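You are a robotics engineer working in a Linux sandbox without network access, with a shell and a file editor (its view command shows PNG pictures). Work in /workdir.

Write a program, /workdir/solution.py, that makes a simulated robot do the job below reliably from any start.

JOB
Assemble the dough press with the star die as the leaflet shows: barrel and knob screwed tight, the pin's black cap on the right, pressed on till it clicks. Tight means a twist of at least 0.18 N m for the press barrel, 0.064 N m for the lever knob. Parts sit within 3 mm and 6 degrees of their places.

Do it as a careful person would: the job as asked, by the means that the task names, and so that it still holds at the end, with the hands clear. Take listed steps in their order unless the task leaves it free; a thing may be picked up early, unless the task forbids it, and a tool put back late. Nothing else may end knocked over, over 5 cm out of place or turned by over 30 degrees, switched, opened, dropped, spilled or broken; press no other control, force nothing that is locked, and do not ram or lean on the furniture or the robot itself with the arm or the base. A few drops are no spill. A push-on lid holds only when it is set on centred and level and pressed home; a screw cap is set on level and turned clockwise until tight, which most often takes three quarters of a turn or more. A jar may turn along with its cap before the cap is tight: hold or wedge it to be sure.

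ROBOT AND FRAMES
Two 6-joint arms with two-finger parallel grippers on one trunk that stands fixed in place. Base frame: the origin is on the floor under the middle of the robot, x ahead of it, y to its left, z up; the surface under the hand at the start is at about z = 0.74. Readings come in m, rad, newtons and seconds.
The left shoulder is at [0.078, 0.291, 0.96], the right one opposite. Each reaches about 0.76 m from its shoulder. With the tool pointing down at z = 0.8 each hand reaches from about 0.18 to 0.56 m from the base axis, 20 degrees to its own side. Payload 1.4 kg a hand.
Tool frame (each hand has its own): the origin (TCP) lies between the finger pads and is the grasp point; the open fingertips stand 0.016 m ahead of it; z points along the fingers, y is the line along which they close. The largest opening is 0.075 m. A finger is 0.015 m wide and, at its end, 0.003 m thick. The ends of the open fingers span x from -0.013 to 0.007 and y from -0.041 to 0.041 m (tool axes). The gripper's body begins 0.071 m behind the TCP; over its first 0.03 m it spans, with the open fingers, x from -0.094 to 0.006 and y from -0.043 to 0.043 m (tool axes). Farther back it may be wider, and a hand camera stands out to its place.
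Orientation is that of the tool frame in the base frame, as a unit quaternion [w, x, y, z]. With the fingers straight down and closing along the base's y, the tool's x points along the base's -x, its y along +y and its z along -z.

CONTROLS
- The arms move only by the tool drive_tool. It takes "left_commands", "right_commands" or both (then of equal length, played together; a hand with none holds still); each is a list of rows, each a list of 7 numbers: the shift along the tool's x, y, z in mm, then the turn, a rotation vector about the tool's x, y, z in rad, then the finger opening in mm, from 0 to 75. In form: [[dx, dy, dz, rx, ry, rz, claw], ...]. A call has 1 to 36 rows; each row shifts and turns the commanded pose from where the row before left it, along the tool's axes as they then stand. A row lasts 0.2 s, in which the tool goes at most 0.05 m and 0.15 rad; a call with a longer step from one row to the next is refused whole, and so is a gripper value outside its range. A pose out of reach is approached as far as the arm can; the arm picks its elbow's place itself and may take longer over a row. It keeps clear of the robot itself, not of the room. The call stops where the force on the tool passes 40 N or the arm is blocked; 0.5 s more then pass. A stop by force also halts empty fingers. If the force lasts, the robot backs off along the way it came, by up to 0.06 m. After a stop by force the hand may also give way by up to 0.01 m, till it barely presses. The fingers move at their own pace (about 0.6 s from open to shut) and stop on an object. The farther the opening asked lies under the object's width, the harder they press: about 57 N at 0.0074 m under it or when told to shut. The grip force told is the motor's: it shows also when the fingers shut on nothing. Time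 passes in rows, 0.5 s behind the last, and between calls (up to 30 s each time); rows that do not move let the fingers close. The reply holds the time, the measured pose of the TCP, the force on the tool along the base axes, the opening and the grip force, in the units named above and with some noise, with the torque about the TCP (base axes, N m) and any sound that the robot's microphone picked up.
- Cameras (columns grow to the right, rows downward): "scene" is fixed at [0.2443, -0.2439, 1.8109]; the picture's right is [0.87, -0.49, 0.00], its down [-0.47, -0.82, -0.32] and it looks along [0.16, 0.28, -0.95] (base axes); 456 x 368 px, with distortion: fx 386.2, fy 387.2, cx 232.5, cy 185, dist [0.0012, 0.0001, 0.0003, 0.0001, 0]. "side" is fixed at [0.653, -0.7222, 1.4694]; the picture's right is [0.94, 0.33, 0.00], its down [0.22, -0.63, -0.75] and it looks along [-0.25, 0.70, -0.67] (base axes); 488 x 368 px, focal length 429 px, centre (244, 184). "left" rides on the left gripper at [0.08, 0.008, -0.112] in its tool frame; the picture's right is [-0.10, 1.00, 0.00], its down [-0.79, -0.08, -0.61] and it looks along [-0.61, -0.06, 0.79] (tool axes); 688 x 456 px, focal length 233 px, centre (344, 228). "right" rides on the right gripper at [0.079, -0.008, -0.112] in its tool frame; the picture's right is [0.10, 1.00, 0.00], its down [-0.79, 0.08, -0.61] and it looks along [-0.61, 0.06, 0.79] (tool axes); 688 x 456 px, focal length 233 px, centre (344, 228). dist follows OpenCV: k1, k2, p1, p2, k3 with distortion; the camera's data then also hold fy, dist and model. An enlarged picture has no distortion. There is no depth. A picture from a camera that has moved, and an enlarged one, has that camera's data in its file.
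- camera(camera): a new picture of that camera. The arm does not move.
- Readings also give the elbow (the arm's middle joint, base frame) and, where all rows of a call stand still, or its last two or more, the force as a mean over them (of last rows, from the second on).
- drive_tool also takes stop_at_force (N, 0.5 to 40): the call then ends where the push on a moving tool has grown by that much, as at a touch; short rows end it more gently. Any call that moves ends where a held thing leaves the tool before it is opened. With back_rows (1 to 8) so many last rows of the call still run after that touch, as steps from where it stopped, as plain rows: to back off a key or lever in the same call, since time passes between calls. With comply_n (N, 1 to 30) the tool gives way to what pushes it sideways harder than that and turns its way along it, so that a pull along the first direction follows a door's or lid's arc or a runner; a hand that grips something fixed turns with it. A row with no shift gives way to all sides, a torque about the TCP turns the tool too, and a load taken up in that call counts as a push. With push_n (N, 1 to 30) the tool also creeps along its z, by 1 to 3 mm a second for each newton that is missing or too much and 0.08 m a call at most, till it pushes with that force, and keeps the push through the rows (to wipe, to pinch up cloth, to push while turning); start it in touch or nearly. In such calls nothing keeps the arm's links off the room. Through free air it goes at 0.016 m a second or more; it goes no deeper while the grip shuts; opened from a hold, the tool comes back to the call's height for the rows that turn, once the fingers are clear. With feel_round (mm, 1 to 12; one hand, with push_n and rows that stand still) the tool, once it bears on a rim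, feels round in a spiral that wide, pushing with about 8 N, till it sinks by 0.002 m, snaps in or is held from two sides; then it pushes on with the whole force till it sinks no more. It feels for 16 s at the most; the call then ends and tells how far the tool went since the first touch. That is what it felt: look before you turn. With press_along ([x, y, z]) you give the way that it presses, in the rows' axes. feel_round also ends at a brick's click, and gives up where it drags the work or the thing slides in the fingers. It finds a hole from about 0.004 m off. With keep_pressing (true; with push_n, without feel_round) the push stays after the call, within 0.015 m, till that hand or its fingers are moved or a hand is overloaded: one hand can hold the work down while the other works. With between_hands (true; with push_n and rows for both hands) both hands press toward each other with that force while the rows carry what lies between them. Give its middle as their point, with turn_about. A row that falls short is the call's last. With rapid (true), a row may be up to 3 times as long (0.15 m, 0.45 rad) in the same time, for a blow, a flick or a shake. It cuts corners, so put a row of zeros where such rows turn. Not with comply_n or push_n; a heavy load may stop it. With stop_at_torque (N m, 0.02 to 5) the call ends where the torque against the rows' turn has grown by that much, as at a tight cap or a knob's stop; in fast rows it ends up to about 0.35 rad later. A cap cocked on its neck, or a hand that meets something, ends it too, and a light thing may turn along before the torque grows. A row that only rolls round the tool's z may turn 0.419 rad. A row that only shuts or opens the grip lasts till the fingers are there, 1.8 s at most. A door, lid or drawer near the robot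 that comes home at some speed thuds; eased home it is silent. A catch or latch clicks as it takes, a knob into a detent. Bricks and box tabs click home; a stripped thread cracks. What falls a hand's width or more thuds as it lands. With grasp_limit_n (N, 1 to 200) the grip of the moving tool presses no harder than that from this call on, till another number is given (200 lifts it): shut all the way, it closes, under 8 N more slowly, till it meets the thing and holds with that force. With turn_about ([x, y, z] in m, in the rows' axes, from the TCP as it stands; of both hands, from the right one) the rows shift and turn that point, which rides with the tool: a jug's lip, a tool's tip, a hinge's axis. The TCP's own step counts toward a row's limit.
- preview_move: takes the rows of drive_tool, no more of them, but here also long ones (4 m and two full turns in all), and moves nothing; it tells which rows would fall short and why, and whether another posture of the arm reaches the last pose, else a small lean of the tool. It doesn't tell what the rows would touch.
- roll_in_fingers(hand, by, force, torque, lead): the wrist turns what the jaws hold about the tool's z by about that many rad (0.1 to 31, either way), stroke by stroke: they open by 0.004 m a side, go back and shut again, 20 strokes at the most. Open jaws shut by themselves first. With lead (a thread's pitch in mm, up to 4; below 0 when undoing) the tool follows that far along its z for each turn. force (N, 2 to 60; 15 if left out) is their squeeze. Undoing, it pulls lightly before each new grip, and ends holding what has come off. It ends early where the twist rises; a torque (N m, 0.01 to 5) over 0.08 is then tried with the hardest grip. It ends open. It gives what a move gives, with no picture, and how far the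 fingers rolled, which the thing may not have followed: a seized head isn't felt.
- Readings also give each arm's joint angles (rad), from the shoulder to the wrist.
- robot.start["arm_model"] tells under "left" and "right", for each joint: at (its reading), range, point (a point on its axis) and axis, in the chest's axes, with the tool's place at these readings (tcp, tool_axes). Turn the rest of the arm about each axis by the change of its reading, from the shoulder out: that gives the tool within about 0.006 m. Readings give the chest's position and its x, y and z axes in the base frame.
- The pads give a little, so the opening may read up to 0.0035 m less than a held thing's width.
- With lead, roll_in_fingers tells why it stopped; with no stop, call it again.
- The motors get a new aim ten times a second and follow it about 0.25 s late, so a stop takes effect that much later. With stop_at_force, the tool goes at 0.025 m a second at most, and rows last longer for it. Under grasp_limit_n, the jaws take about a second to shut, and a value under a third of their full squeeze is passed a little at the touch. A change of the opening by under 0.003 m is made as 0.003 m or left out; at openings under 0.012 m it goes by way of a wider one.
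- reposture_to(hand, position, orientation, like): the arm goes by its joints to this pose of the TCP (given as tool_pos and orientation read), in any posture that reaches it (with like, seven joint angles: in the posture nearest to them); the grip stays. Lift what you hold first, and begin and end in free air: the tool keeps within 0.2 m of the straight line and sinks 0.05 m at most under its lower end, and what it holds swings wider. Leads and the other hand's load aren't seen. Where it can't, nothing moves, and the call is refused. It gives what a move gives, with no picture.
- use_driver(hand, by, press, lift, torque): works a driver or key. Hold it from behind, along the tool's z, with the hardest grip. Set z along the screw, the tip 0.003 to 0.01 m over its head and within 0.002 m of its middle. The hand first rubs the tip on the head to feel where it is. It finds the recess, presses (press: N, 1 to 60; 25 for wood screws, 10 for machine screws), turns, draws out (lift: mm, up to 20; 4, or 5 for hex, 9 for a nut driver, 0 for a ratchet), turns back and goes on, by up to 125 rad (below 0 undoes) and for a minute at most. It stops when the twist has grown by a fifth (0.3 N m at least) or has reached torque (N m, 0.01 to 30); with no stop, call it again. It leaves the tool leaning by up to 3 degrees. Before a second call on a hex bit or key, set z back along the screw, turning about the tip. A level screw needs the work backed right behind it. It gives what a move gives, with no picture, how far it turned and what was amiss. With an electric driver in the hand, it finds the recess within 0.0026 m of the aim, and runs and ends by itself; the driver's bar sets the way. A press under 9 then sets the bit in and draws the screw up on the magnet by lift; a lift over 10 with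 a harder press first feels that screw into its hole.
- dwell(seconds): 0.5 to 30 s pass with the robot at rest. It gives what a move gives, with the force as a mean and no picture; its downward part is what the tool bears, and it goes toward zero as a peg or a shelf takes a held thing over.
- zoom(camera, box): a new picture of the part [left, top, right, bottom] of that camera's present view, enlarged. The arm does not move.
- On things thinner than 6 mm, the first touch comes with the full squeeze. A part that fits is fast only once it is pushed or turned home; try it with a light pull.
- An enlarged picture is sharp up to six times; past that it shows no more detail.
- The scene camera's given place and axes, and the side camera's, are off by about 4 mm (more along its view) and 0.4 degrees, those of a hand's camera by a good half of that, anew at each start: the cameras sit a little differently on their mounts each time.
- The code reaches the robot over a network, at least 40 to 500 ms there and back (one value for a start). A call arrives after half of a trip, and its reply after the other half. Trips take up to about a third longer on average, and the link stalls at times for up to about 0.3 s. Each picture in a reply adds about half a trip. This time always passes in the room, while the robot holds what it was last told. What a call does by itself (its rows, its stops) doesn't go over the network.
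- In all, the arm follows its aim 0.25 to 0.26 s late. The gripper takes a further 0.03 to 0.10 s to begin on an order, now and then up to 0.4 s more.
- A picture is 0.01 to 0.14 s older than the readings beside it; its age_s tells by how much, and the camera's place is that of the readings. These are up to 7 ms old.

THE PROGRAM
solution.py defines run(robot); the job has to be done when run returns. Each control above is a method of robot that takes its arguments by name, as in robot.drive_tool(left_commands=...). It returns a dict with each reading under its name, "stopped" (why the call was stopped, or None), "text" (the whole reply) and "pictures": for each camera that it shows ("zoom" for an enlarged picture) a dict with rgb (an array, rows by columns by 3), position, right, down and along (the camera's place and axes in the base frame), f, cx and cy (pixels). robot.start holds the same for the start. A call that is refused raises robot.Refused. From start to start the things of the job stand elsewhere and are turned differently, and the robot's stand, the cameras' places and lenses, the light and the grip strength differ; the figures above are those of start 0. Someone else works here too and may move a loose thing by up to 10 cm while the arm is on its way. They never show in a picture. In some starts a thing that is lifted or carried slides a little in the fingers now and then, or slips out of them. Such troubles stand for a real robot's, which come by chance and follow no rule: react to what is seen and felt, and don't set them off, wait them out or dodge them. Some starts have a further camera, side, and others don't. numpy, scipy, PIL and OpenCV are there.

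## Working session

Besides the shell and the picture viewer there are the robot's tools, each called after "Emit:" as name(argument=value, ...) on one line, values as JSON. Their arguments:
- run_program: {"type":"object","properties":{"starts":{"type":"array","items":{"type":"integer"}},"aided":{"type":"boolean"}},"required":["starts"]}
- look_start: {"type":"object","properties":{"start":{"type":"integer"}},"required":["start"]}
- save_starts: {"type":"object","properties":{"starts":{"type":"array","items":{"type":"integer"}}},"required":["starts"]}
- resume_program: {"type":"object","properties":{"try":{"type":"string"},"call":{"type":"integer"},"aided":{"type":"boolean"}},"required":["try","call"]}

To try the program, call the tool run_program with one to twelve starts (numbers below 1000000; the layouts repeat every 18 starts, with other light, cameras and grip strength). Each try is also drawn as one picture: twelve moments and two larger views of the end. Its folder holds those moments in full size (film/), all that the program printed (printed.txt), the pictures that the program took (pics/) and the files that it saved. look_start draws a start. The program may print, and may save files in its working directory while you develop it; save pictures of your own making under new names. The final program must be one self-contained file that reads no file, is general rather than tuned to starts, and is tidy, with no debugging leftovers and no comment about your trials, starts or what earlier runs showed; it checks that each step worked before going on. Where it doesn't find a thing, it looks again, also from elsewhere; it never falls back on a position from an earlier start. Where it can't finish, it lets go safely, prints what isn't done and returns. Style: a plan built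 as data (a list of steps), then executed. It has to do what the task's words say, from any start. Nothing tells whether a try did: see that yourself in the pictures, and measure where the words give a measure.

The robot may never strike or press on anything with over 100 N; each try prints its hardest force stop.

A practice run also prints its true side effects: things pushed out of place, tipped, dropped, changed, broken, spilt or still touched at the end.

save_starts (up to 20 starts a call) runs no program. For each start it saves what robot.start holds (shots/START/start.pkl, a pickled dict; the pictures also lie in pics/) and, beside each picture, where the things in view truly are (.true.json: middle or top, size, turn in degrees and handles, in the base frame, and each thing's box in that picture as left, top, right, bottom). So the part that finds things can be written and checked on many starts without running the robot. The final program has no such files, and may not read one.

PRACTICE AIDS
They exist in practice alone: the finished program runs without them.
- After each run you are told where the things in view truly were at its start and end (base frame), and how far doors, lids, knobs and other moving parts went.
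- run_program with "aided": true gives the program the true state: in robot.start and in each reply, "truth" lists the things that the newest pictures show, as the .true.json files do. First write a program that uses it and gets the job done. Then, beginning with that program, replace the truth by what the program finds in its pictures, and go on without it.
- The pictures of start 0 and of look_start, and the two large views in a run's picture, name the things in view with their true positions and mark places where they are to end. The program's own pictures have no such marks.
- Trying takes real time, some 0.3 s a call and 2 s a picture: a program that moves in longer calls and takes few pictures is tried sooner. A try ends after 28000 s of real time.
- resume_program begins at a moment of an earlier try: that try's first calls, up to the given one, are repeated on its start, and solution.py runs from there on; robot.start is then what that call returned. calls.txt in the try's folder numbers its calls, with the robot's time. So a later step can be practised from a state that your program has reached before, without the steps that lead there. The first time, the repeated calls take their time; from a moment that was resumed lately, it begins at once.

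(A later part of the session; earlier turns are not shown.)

```bash
cd /workdir; cat exp/e10.py exp/e11.py exp/e12.py; tail -60 runs/019_start7/solution.py; cat tools/t15.py tools/build.py tools/lib.py tools/bp.py tools/mont.py tools/t14.py
```

```text
def see_lever(cell,arm):
    stand=cell.see_stand(arm); at=cell.mounted['lever']; body=Body(SHAPES['lever'],stand@at)
    view=cell.look(arm,[body],10)
    fit=Fit([view],body,freedom((0.5,0.7,0.5),(0.7,0.5,2),invert(at)@shift(*PIVOT)),cell.hiding(['lever']))
    if fit.good: cell.mounted['lever']=invert(stand)@fit.at
    log('stud',carry(cell.mounted['lever'],STUD)-SEATS['knob'][:3,3],fit.good)
    return stand,shift(*carry(cell.mounted['lever'],STUD))
def run(robot):
    robot=Spy(robot); cell=restore(robot,'/workdir/runs/022_start7/cp_cap.pkl',Cell)
    cell.mounted['cap']=SEATS['cap']; name='knob'; H=HANDLING[name]; seat=SEATS[name]@shift(z=4)
    st=Stances(cell,name,cell.stand@seat,30*EZ,H.slack,[name],sweep=8); c=plan_carry(cell,name,st); log(c.arm.hand,c.mark,c.rest,angle_between(c.hold[:3,2],-EZ)/DEG)
    assert pick(cell,c); arm=c.arm; go_alone(cell,arm,shift(z=30)@c.end); save(cell,'knobheld')
    s,seat=see_lever(cell,arm); align(cell,arm,seat@shift(z=20)); s,seat=see_lever(cell,arm)
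    found=enter(cell,arm,seat@shift(z=4),6.7,4); log('bottom',bottom(cell,arm,found)); w2(arm,found,'in')
    snap(cell,'knob',carry(cell.stand@SEATS['knob'],[0,0,10]),50); log(TRUTH['lever knob'],TRUTH['press lever']['centre'],TRUTH['press lever']['yaw'])
    cell.relax(arm); w2(arm,found,'relaxed'); save(cell,'knobon')
    span=120*DEG; at=pose(None,carry(arm.tool,arm.tip)); rel=invert(at)@arm.tool; z=5
    for k in range(9):
        if k:
            s,seat=see_lever(cell,arm)
            m=cell.see_mounted(arm,name,seat@shift(z=z),(2,2,2),0.5)
            if m is None: log('lost'); return
            log('knob',(invert(seat)@m)[:3,3],'stand',s[:2,3],round(yaw_of(s)/DEG,1))
            z=(invert(seat)@m)[2,3]; at=pose(None,carry(s@seat,[0,0,z]))
            cell.settle(arm,at@rel); cell.set_claw(arm,0,grasp_limit_n=20)
        def state(tag):
            d=invert(at)@arm.tool@invert(rel); log(tag,'ang',round(-yaw_of(d)/DEG,1),'pos',d[:3,3],'tilt',d[:2,2]/DEG,'F',arm.force,'T',arm.torque,'gap',round(arm.gap,1))
        state('closed'); ab=carry(invert(rel),[0,0,0]); F=-4*EZ
        n=3; stop=None
        for i in range(n):
            path=arc(arm,at,rel,span*i/n,span*(i+1)/n,0.06)
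            aims,_=arm.lead(path); aims=aims+[arm.strain(q,F,ab) for q in np.r_[[arm.joints],path]]
            if i==0: cell.drive({arm:np.linspace(arm.aim,aims[0],4)[1:]}); state('pressed')
            stop=cell.drive({arm:aims[1:]},stop_at_torque=0.15); state(f'turn {i}')
            if stop: break
        if stop:
            save(cell,'tight'); base=arm.joints
            for T in (0,0.1,0.2,0.3,0.4,0.5,0.7,1.0):
                st=arm.strain(base,F,ab,-T*EZ); cell.drive({arm:np.r_[np.linspace(arm.aim,base+st+arm.lag.at(0),4)[1:],[base+st+arm.lag.at(0)]*3]}); state(f'T {T}')
            break
        cell.relax(arm); state('relaxed'); cell.set_claw(arm,H.slack); arm.part=arm.load=None; cell.calibration.doubt_stand(3)
        ang=-yaw_of(invert(at)@arm.tool@invert(rel))
        cell.move(arm,arc(arm,at,rel,ang,0,0.12),free=True)
        snap(cell,'knob',carry(cell.stand@SEATS['knob'],[0,0,10]),50,('side',)); log(TRUTH['lever knob'])
        save(cell,f's{k}')
    cell.relax(arm); let_go(cell,arm,H.slack,30*EZ)
    s,seat=see_lever(cell,arm); m=cell.see_mounted(arm,name,seat@shift(z=z),(2,2,2),0.5); off(cell,name,m); log('stand',s[:2,3],round(yaw_of(s)/DEG,1))
    snap(cell,'knob',carry(cell.stand@SEATS['knob'],[0,0,10]),50); log(TRUTH['lever knob'],TRUTH['press lever']); save(cell,'end')
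    log('real',time.time()-T0)
def see_lever(cell,arm):
    stand=cell.see_stand(arm); at=cell.mounted['lever']; body=Body(SHAPES['lever'],stand@at)
    view=cell.look(arm,[body],10)
    fit=Fit([view],body,freedom((0.5,0.7,0.5),(0.7,0.5,2),invert(at)@shift(*PIVOT)),cell.hiding(['lever']))
    if fit.good: cell.mounted['lever']=invert(stand)@fit.at
    log('stud',carry(cell.mounted['lever'],STUD)-SEATS['knob'][:3,3],fit.good)
    return stand,shift(*carry(cell.mounted['lever'],STUD))
def run(robot):
    robot=Spy(robot); cell=restore(robot,'/workdir/runs/025_start7/cp_s8.pkl',Cell)
    name='knob'; H=HANDLING[name]; arm=cell.arms['left']; span=120*DEG; z=0
    at=pose(None,carry(cell.stand@cell.mounted['lever'],STUD+[0,0,5])); rel=invert(at)@shift(z=1)@arm.tool
    log(rel)
    for k in range(1,9):
        if k:
            s,seat=see_lever(cell,arm)
            m=cell.see_mounted(arm,name,seat@shift(z=z),(2,2,2),0.5)
            if m is None: log('lost'); return
            log('knob',(invert(seat)@m)[:3,3],'stand',s[:2,3],round(yaw_of(s)/DEG,1))
            z=(invert(seat)@m)[2,3]; at=pose(None,carry(s@m,[0,0,0]))
            if k==1: rel=invert(at)@shift(z=1)@arm.tool
            cell.settle(arm,at@rel); cell.set_claw(arm,0,grasp_limit_n=20)
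        def state(tag):
            d=invert(at)@arm.tool@invert(rel); log(tag,'ang',round(-yaw_of(d)/DEG,1),'pos',d[:3,3],'tilt',d[:2,2]/DEG,'F',arm.force,'T',arm.torque,'gap',round(arm.gap,1))
        state('closed'); ab=carry(invert(rel),[0,0,0]); F=-4*EZ
        n=3; stop=None
        for i in range(n):
            path=arc(arm,at,rel,span*i/n,span*(i+1)/n,0.06)
            aims,_=arm.lead(path); aims=aims+[arm.strain(q,F,ab) for q in np.r_[[arm.joints],path]]
            if i==0: cell.drive({arm:np.linspace(arm.aim,aims[0],4)[1:]}); state('pressed')
            stop=cell.drive({arm:aims[1:]},stop_at_torque=0.15); state(f'turn {i}')
            if stop: break
        if stop:
            save(cell,'tight'); base=arm.joints
            for T in (0,0.1,0.2,0.3,0.4,0.5,0.7,1.0):
                st=arm.strain(base,F,ab,-T*EZ); cell.drive({arm:np.r_[np.linspace(arm.aim,base+st+arm.lag.at(0),4)[1:],[base+st+arm.lag.at(0)]*3]}); state(f'T {T}')
            break
        cell.relax(arm); state('relaxed'); cell.set_claw(arm,H.slack); arm.part=arm.load=None; cell.calibration.doubt_stand(3)
        ang=-yaw_of(invert(at)@arm.tool@invert(rel))
        cell.move(arm,arc(arm,at,rel,ang,0,0.12),free=True)
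        snap(cell,'knob',carry(cell.stand@SEATS['knob'],[0,0,10]),50,('side',)); log(TRUTH['lever knob'])
        save(cell,f's{k}')
    cell.relax(arm); let_go(cell,arm,H.slack,30*EZ)
    s,seat=see_lever(cell,arm); m=cell.see_mounted(arm,name,seat@shift(z=z),(2,2,2),0.5); off(cell,name,m); log('stand',s[:2,3],round(yaw_of(s)/DEG,1))
    snap(cell,'knob',carry(cell.stand@SEATS['knob'],[0,0,10]),50); log(TRUTH['lever knob'],TRUTH['press lever']); save(cell,'end')
    log('real',time.time()-T0)
def run(robot):
    robot=Spy(robot); cell=Cell(robot); cell.calibration.set_stand(on_table(900,0),1)
    aims={}
    for arm in cell.arms.values():
        s=SIDES[arm.hand]; goal=arm.joints_for(shift(112,180*s,1010)@down(-66*DEG*s,0)); log(goal,joint_room(goal))
        aims[arm]=eased(arm.hand,np.array([arm.joints,goal]),38)
    cell.drive(aims); log([(a.aim-a.joints) for a in cell.arms.values()])
    whole=robot.camera(camera='scene')['pictures']['scene']; H,W=whole['rgb'].shape[:2]; big=np.zeros((H*5,W*5,3),np.uint8)
    for i in range(5):
        for j in range(5):
            l,t=min(91*i,W-92),min(74*j,H-74); p=robot.zoom(camera='scene',box=[l,t,l+92,t+74])['pictures']['zoom']
            k=5*whole['f']/p['f']; M=np.array([[k,0,5*whole['cx']-.5-k*(p['cx']-.5)],[0,k*whole['fy']/whole['f'],5*whole['cy']-.5-k*whole['fy']/whole['f']*(p['cy']-.5)]])
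            w=cv2.warpAffine(p['rgb'],M,(W*5,H*5),borderMode=cv2.BORDER_REPLICATE); big[5*t:5*t+370,5*l:5*l+470]=w[5*t:5*t+370,5*l:5*l+470]
    Image.fromarray(big).save('big.png'); pickle.dump(dict(start=robot.start,whole=whole,joints={h:a.joints for h,a in cell.arms.items()},truth=TRUTH),open('scan.pkl','wb'))
    ok=np.minimum(*cell.clearance(arm,q))>14
    if not ok.any(): log('no view'); return False
    cell.travel(arm,out[ok][cost[ok].argmin()]); return True


def off(cell,name,at):
    if at is None: log(name,'NOT SEEN'); return
    d=invert(SEATS[name])@at; log('SEAT',name,d[:3,3],'tilt',round(angle_between(d[:3,2],EZ)/DEG,1))
def w2(arm,seat,tag):
    d=invert(seat)@arm.tool@arm.load.at; log(tag,d[:3,3],'axis',d[:2,2]/DEG,'F',arm.force,'T',arm.torque,'gap',round(arm.gap,1))
_slide=slide
def slide(cell,arm,target,*a,**k):
    _slide(cell,arm,target,*a,**k); w2(arm,target,'  slide-target')
_settle=Cell.settle
def settle_(s,arm,tool,*a,**k):
    c=CALLS[0]; r=_settle(s,arm,tool,*a,**k); log('  settle',round(r,1),'calls',CALLS[0]-c); return r
Cell.settle=settle_
def do_dish(cell):
    start=shift(0,-68,BASE_TOP)
    arm=fetch(cell,'dish',start,np.array([0,0,35.])); stand=align(cell,arm,shift(z=7)@start)
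    bottom(cell,arm,stand@start,1.5); cell.relax(arm)
    cell.mounted['dish']=start; let_go(cell,arm,68,35*EZ)
    arm=nudge(cell,'dish',start,SEATS['dish'],27); off(cell,'dish',cell.see_mounted(arm,'dish',SEATS['dish']))
def do_drop(cell,name,clear,hover,rest=0,depth=7):
    seat=SEATS[name]@shift(z=rest)
    arm=fetch(cell,name,seat,np.array([0,0,clear+hover])); found=enter(cell,arm,seat,clear,depth); log('bottom',bottom(cell,arm,found)); cell.relax(arm)
    cell.mounted[name]=seat; let_go(cell,arm,HANDLING[name].slack,30*EZ)
    at=cell.see_mounted(arm,name,seat,(2,2,5)); off(cell,name,at)
    if at is not None: cell.mounted[name]=at


def run(robot):
    robot=Spy(robot); cell=restore(robot,'/workdir/runs/011_start7/cp_barrel.pkl',Cell)
    name='barrel'; H=HANDLING[name]; z=7.3
    at=cell.stand@SEATS[name]@shift(z=z)
    arm,first,span=stroke_plan(cell,name,at); rel=invert(at)@first; log(arm.hand,span/DEG,'tilt',angle_between(first[:3,2],-EZ)/DEG,rel[:3,3])
    arm.claw=H.slack; go_alone(cell,arm,shift(z=25)@first); yaw0=yaw_of(at)
    for k in range(9):
        s=cell.see_stand(arm); s=cell.stand if s is None else s
        m=cell.see_mounted(arm,name,SEATS[name]@shift(z=z),(1,1,2)); off(cell,name,m); log('stand',s[:2,3],round(yaw_of(s)/DEG,1))
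        if m is not None: z=(invert(SEATS[name])@m)[2,3]
        at=pose(turn(EZ,yaw0)[:3,:3],carry(s@SEATS[name],[0,0,z]))
        cell.settle(arm,at@rel); cell.set_claw(arm,0,grasp_limit_n=25)
        def state(tag):
            d=invert(at)@arm.tool@invert(rel); log(tag,'ang',round(-yaw_of(d)/DEG,1),'pos',d[:3,3],'tilt',d[:2,2]/DEG,'F',arm.force,'T',arm.torque,'gap',round(arm.gap,1))
        state('closed'); ab=carry(invert(rel),[0,0,45]); F=-8*EZ
        n=3; stop=None
        for i in range(n):
            path=arc(arm,at,rel,span*i/n,span*(i+1)/n,0.09)
            aims,_=arm.lead(path); aims=aims+[arm.strain(q,F,ab) for q in np.r_[[arm.joints],path]]
            if i==0: cell.drive({arm:np.linspace(arm.aim,aims[0],4)[1:]}); state('pressed')
            stop=cell.drive({arm:aims[1:]},stop_at_torque=0.35); state(f'turn {i}')
            if stop: break
        cell.relax(arm); state('relaxed'); cell.set_claw(arm,H.slack); cell.calibration.doubt_stand(3)
        ang=-yaw_of(invert(at)@arm.tool@invert(rel))
        cell.move(arm,arc(arm,at,rel,ang,0,0.12),free=True)
        save(cell,f's{k}')
        if stop: break
    s=cell.see_stand(arm); m=cell.see_mounted(arm,name,SEATS[name]@shift(z=z),(1,1,2)); off(cell,name,m); log('stand',s[:2,3],round(yaw_of(s)/DEG,1))
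    log('real',time.time()-T0)
from bp import *
import sys,os,time
os.chdir('/tmp'); exec(open('/workdir/exp/dev.py').read()); QUIET[0]=True
class R:
    def camera(s,camera): return {'pictures':s.start['pictures']}
    def zoom(s,camera,box):
        p=dict(s.start['pictures'][camera]); l,t,r,b=box; k=p['rgb'].shape[1]/(r-l)
        p['rgb']=cv2.resize(p['rgb'][t:b,l:r],None,fx=k,fy=k,interpolation=cv2.INTER_CUBIC); p['f']*=k; p['fy']=p.get('fy',p['f']/k)*k; p['cx']=(p['cx']-l)*k; p['cy']=(p['cy']-t)*k
        return {'pictures':{'zoom':p}}
ims=[]
for s in map(int,sys.argv[1:]):
    r=R(); r.start=pickle.load(open(f'/workdir/shots/{s}/start.pkl','rb')); TRUTH.clear(); TRUTH.update(truth_of(s)); cell=Cell(r); t=time.time()
    sc=Scan(cell); at=sc.locate('stand'); o=[]
    def err(n,at):
        if at is None: return f'{n} NONE'
        tp=true_pose(n) if n in NAMES else None
        if tp is None: return f'{n} ok'
        d=at[:2,3]-tp[:2,3]; a=0 if is_round(n,at) or n=='block' else np.linalg.norm(rotvec(invert(at)@tp))/DEG
        return f'{n} {d[0]:.0f},{d[1]:.0f}'+(f'/{a:.0f}' if a else '')
    o.append(err('stand',at))
    if at is not None: cell.calibration.set_stand(at,1)
    sc.map_backdrop()
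    for n in ('pin','block','dish','die','barrel','piston','lever','cap','knob','noodle die'):
        at=sc.locate(n); o.append(err(n,at))
        if at is not None: cell.loose[n]=at
    sc.map_backdrop(); sc.map_clutter(); print(s,' | '.join(o),f'{time.time()-t:.1f}s',flush=True)
    im=sc.view.rgb.copy(); im[sc.open==0]*=0.6; im=im.astype(np.uint8)
    for b in cell.bodies()+cell.clutter:
        for sh in b.shapes: cv2.polylines(im,[cv2.convexHull(sc.view.pixels(carry(b.at,sh.corners)).astype(np.int32))],True,(255,0,0) if b in cell.clutter else (0,255,0),1)
    cv2.polylines(im,[sc.view.pixels(np.c_[cell.backdrop.foot,GRID[0,:,1:]]).astype(np.int32)],False,(255,0,255),1)
    ims.append(im)
sheet(ims,3,out=f'/workdir/view/s{sys.argv[1]}.png')
import sys,glob
# build.py [extra files...]  -> solution.py ; "only=abc" limits the parts
only=[a[5:] for a in sys.argv[1:] if a.startswith('only=')]
out=[a[4:] for a in sys.argv[1:] if a.startswith('out=')]
parts=sorted(glob.glob('/workdir/src/?_*.py'))
if only: parts=[p for p in parts if p.split('/')[-1][0] in only[0]]
txt=''.join(open(p).read() for p in parts)
for f in sys.argv[1:]:
    if '=' not in f: txt+='\n\n'+open(f).read()
open(out[0] if out else '/workdir/solution.py','w').write(txt)
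import glob
for _p in sorted(glob.glob('/workdir/src/?_*.py')):
    exec(compile(open(_p).read(),_p,'exec'),globals())
np.set_printoptions(precision=2,suppress=True,linewidth=170)
# helpers for offline work
from lib import *
import json,pickle
from PIL import Image
def loadpic(p):
    j=json.load(open(p.replace('.png','.json'))); j['rgb']=np.array(Image.open(p).convert('RGB')); return j
def truthT(t):
    T=turn(EZ,t['yaw']*DEG); T[:3,3]=np.array(t['centre'])*1000; T[2,3]=740; return T
def truth_of(s):
    st=pickle.load(open(f'/workdir/shots/{s}/start.pkl','rb'))
    T={}
    for f in glob.glob(f'/workdir/shots/{s}/pics/*.true.json'):
        for t in json.load(open(f))['things']: T[t['name']]=t
    return T
def campose(p): return pose(Rotation.from_matrix(np.array([p['right'],p['down'],p['along']]).T).as_matrix(),np.array(p['position'])*1000)
def draw(view,bodies,others=(),scale=2,crop=None,marks=True):
    im=cv2.resize(view.rgb,None,fx=scale,fy=scale,interpolation=cv2.INTER_CUBIC).clip(0,255).astype(np.uint8)
    for b in bodies:
        o=Outline(view,b,[x for x in list(bodies)+list(others) if x is not b],4,3.0)
        if not len(o.points): continue
        g,m=o.nearest(np.zeros(len(o.points)),1.5)
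        for p,mm,w in zip(o.pixels,m,o.worth):
            c=((0,255,0) if w==1 else (0,255,255)) if mm>0.25 else (255,0,255)
            cv2.circle(im,tuple(np.rint(((p+.5)*scale-.5)*16).astype(int)),14,c,-1,cv2.LINE_AA,4)
    if crop is not None:
        P=np.concatenate([view.pixels(b.corners()) for b in bodies]); lo=np.maximum(P.min(0)-crop,0)*scale; hi=np.minimum(P.max(0)+crop,view.size)*scale
        im=im[int(lo[1]):int(hi[1]),int(lo[0]):int(hi[0])]
    return im
def sheet(ims,cols,out='/workdir/view/a.png',cell=None):
    ims=[i for i in ims if i.size]
    if cell: ims=[cv2.resize(i,None,fx=min(cell[0]/i.shape[1],cell[1]/i.shape[0]),fy=min(cell[0]/i.shape[1],cell[1]/i.shape[0]),interpolation=cv2.INTER_AREA) for i in ims]
    w=max(i.shape[1] for i in ims);h=max(i.shape[0] for i in ims);rows=(len(ims)+cols-1)//cols
    M=np.zeros((h*rows,w*cols,3),np.uint8)
    for k,i in enumerate(ims): M[(k//cols)*h:(k//cols)*h+i.shape[0],(k%cols)*w:(k%cols)*w+i.shape[1]]=i
    Image.fromarray(M).save(out)
def read_pose(r,h):
    w,x,y,z=r[h+'_orientation']
    return pose(Rotation.from_quat([x,y,z,w]).as_matrix(),np.array(r[h+'_tool_pos'])*1000)
def v6(v): return np.array(v)*[1,1,1,1/DEG,1/DEG,1/DEG]
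def raw_points(shapes,eye,step):
    return np.concatenate([e[0] for s in shapes for e in s.edges(eye,step)])
def fit_dims(make,dims,free,items,rounds=((10,5),(8,3),(6,2),(5,1.5),(4,1.2),(4,1)),prior=3.0):
    """items: dicts with view, at, modes, others"""
    d=dict(dims)
    for reach,width in rounds:
        H=np.eye(len(free))/prior**2; b=np.array([(dims[k]-d[k])/prior**2 for k in free]); sup=[]
        for it in items:
            v=it['view']; sh=make(d)
            f=Fit([v],Body(sh,it['at']),it['modes'],it['others'],search=False); it['at']=f.at; sup.append(f.support)
            body=Body(sh,f.at); o=Outline(v,body,it['others'],reach)
            if len(o.points)<10: continue
            eye=carry(invert(f.at),v.eye); step=max(4*np.linalg.norm(body.corners().mean(0)-v.eye)/v.f[0],0.8)
            P0=raw_points(sh,eye,step)
            from scipy.spatial import cKDTree
            idx=cKDTree(P0).query(o.points)[1]
            J=[]
            for k in free:
                for eps in (1e-4,-1e-4):
                    P1=raw_points(make({**d,k:d[k]+eps}),eye,step)
                    if P1.shape==P0.shape and np.abs(P1-P0).max()<0.01: break
                else: P1=P0
                J.append(((v.pixels(carry(f.at,P1[idx]))-o.pixels)*o.normals).sum(1)/eps)
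            J=np.array(J).T; R=o.rates(f.at,it['modes']); g,m=o.nearest(np.zeros(len(idx)),width); w=m*o.worth/(width*1.5)**2
            Hrr=np.linalg.inv(R.T@(R*w[:,None])+np.eye(R.shape[1])*0.1); Hjr=J.T@(R*w[:,None])
            H+=J.T@(J*w[:,None])-Hjr@Hrr@Hjr.T; b+=J.T@(w*g)-Hjr@Hrr@(R.T@(w*g))
        x=np.linalg.solve(H,b)
        for k,dx in zip(free,x): d[k]+=dx*1.3
        print(round(np.mean(sup),3),{k:round(float(d[k]),2) for k in free})
    print('sd',dict(zip(free,np.sqrt(np.diag(np.linalg.inv(H))).round(2).tolist())))
    return d
def loadfit(p):
    d=pickle.load(open(p,'rb')); v=View.__new__(View); v.rgb=d['rgb'].astype(np.float32); v.at,v.f,v.centre,v.table=d['at'],d['f'],d['centre'],d['table']; v.size=np.array(v.rgb.shape[1::-1])
    d['view']=v; d['others']=[Body(hand_shapes(n[1]) if isinstance(n,tuple) else SHAPES[n],at) for n,at in d['others']]; d['path']=p
    return d
import sys
from PIL import Image, ImageDraw
# usage: mont.py out cols scale files...
out=sys.argv[1]; cols=int(sys.argv[2]); sc=float(sys.argv[3]); fs=sys.argv[4:]
ims=[Image.open(f).convert('RGB') for f in fs]
ims=[i.resize((int(i.width*sc),int(i.height*sc)),Image.LANCZOS) for i in ims]
w=max(i.width for i in ims); h=max(i.height for i in ims)
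rows=(len(ims)+cols-1)//cols
M=Image.new('RGB',(w*cols,h*rows))
for k,i in enumerate(ims):
    d=ImageDraw.Draw(i); t='/'.join(fs[k].split('/')[-3:]).replace('/pics','').replace('.png','')
    d.rectangle([0,0,6*len(t)+4,11],fill=(0,0,0)); d.text((2,0),t,fill=(255,255,0))
    M.paste(i,((k%cols)*w,(k//cols)*h))
M.save(out)
from bp import *
import sys,os,time
os.chdir('/tmp'); exec(open('/workdir/exp/dev.py').read())
class R: pass
r=R(); r.start=pickle.load(open('/workdir/shots/0/start.pkl','rb')); cell=Cell(r)
B=665
cell.clutter=[Body([Convex('white',[(B+dx,y,740+z) for y in(-500,300) for dx,z in((0,0),(193,265),(193,0))])],np.eye(4))]
def marks(x,y,yaw):
    cell.calibration.set_stand(on_table(x,y,yaw*DEG),1); cell.mounted={}; S=cell.stand; Rr=S[:3,:3]; o={}
    def st(n,at,back,gap=None,without=None,**k): return Stances(cell,n,S@at,Rr@back,HANDLING[n].slack if gap is None else gap,[n] if without is None else without,**k).marks
    o['dish']=st('dish',shift(0,-68,BASE_TOP),[0,0,35],tries=4).max()
    o['nudge']=st('nudge',SEATS['dish']@shift(y=-27),[0,-70,0],0).max()
    o['barrel']=st('barrel',SEATS['barrel'],[0,0,30],sweep=6)[:,6:14].max()
    cell.mounted={n:SEATS[n] for n in('barrel','piston')}
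    o['lever']=(st('lever',SEATS['lever']@shift(y=-4),[0,0,45])*HANDLING['lever'].proper).max()
    cell.mounted['lever']=SEATS['lever']
    o['pin']=st('pin',shift(-5)@SEATS['pin'],[-66,0,0],tries=4)[0].max()
    o['post']=st('post',np.eye(4),[35,0,25],HANDLING['post'].wide)[1].max()
    o['press']=st('press',SEATS['pin'],[-25,0,0],0,tries=4)[0].max()
    o['cap']=st('cap',shift(3)@SEATS['cap'],[28,0,0],tries=4)[1].max()
    o['knob']=st('knob',SEATS['knob'],[0,0,30],sweep=7).max()
    return o
for yaw in map(int,sys.argv[1:]):
    print('yaw',yaw)
    for x in (400,440,480,520,555):
        print(x,' '.join((lambda o:f'{y:4d}:{min(o.values()):.2f} {min(o,key=o.get):6s}')(marks(x,y,yaw)) for y in (-80,-40,0,40,80,120,160)),flush=True)
```

```bash
cd /workdir; ls view | head -50; ls runs/027_start18; python3 tools/mont.py view/a.png 3 0.27 runs/027_start*/big.png; cd tools; python3 lay2.py; cat lay2.py
```

```text
a.png
b.png
m.png
s0.png
s9.png
stand_fit.pkl
big.png
calls.txt
film
film.png
fits
log.txt
pics
printed.txt
scan.pkl
solution.py
0 stand 488,72/-90.0 | dish 634,193 | die 325,-3 | barrel 585,-85/24.0 | piston 591,-231 | lever 308,255/178.0 | block 418,215 | cap 438,-214 | knob 456,-69
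1 stand 475,33/99.0 | dish 369,203 | die 374,-110 | barrel 596,-103/-134.0 | piston 279,-129 | lever 538,266/66.0 | block 526,178 | cap 547,-211 | knob 437,-109
2 stand 550,-4/-80.0 | dish 351,69 | die 347,-71 | barrel 647,-137/-109.0 | piston 545,-242 | lever 465,244/18.0 | block 601,148 | cap 512,-161 | knob 427,-135
3 stand 518,49/86.0 | dish 299,258 | die 318,65 | barrel 509,-117/118.0 | piston 567,-220 | lever 495,332/63.0 | block 374,160 | cap 389,-137 | knob 369,-64
4 none
5 stand 507,91/-93.0 | dish 288,168 | die 462,-161 | barrel 588,-67/137.0 | piston 406,219 | lever 346,335/97.0 | block 515,203 | cap 397,-178 | knob 466,-88
6 stand 607,71/-8.0 | dish 379,309 | die 426,34 | barrel 587,-157/-179.0 | piston 455,-86 | lever 533,272/-60.0 | block 443,152 | cap 444,-229 | knob 454,-175
7 stand 496,88/-88.0 | dish 326,316 | die 310,-22 | barrel 528,-46/87.0 | piston 440,-127 | lever 445,376/55.0 | block 544,265 | cap 443,-27 | knob 382,-13
8 stand 415,34/-86.0 | dish 565,154 | die 231,-42 | barrel 507,-102/127.0 | piston 439,-247 | lever 329,262/123.0 | block 367,137 | cap 363,-151 | knob 337,-84
9 stand 517,52/-82.0 | dish 347,351 | die 396,-153 | barrel 559,-122/112.0 | piston 284,5 | lever 451,186/-78.0 | block 321,77 | cap 421,-255 | knob 475,-99
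10 stand 548,19/-94.0 | dish 372,138 | die 449,-94 | barrel 605,-143/90.0 | piston 534,-192 | lever 440,239/88.0 | block 499,138 | cap 440,-268 | knob 346,-33
11 stand 511,23/-84.0 | dish 385,173 | die 340,-63 | barrel 591,-108/88.0 | piston 564,-326 | lever 451,299/-49.0 | block 484,159 | cap 418,-129 | knob 506,-110
12 stand 402,56/81.0 | dish 452,224 | die 393,-147 | barrel 582,19/-91.0 | piston 560,-60 | lever 520,347/129.0 | block ? | cap 526,-195 | knob 435,-72
13 none
14 none
15 stand 505,33/-96.0 | dish 274,172 | die 327,19 | barrel 545,-99/151.0 | piston 362,-107 | lever 387,285/81.0 | block 576,145 | cap 456,-221 | knob 421,-76
16 stand 610,77/-1.0 | dish 489,98 | die 474,-61 | barrel 625,-156/106.0 | piston 355,40 | lever 546,296/-89.0 | block 414,129 | cap 320,-188 | knob 473,-149
17 stand 463,119/-83.0 | dish 481,355 | die 319,6 | barrel 522,-66/14.0 | piston 488,-187 | lever 619,291/15.0 | block 509,276 | cap 447,-33 | knob 389,-44
from bp import *
for s in range(18):
    T=truth_of(s)
    if not T: print(s,'none'); continue
    st=pickle.load(open(f'/workdir/shots/{s}/start.pkl','rb'))
    o=[]
    for n,k in [('stand','press stand'),('dish','catch dish'),('die','star die'),('barrel','press barrel'),('piston','press piston'),('lever','press lever'),('block','pin block'),('cap','pin cap'),('knob','lever knob')]:
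        t=T.get(k)
        o.append(f"{n} ?" if t is None else f"{n} {t['centre'][0]*1000:.0f},{t['centre'][1]*1000:.0f}"+(f"/{t['yaw']}" if n in('stand','barrel','lever') else ''))
    print(s,' | '.join(o))
```

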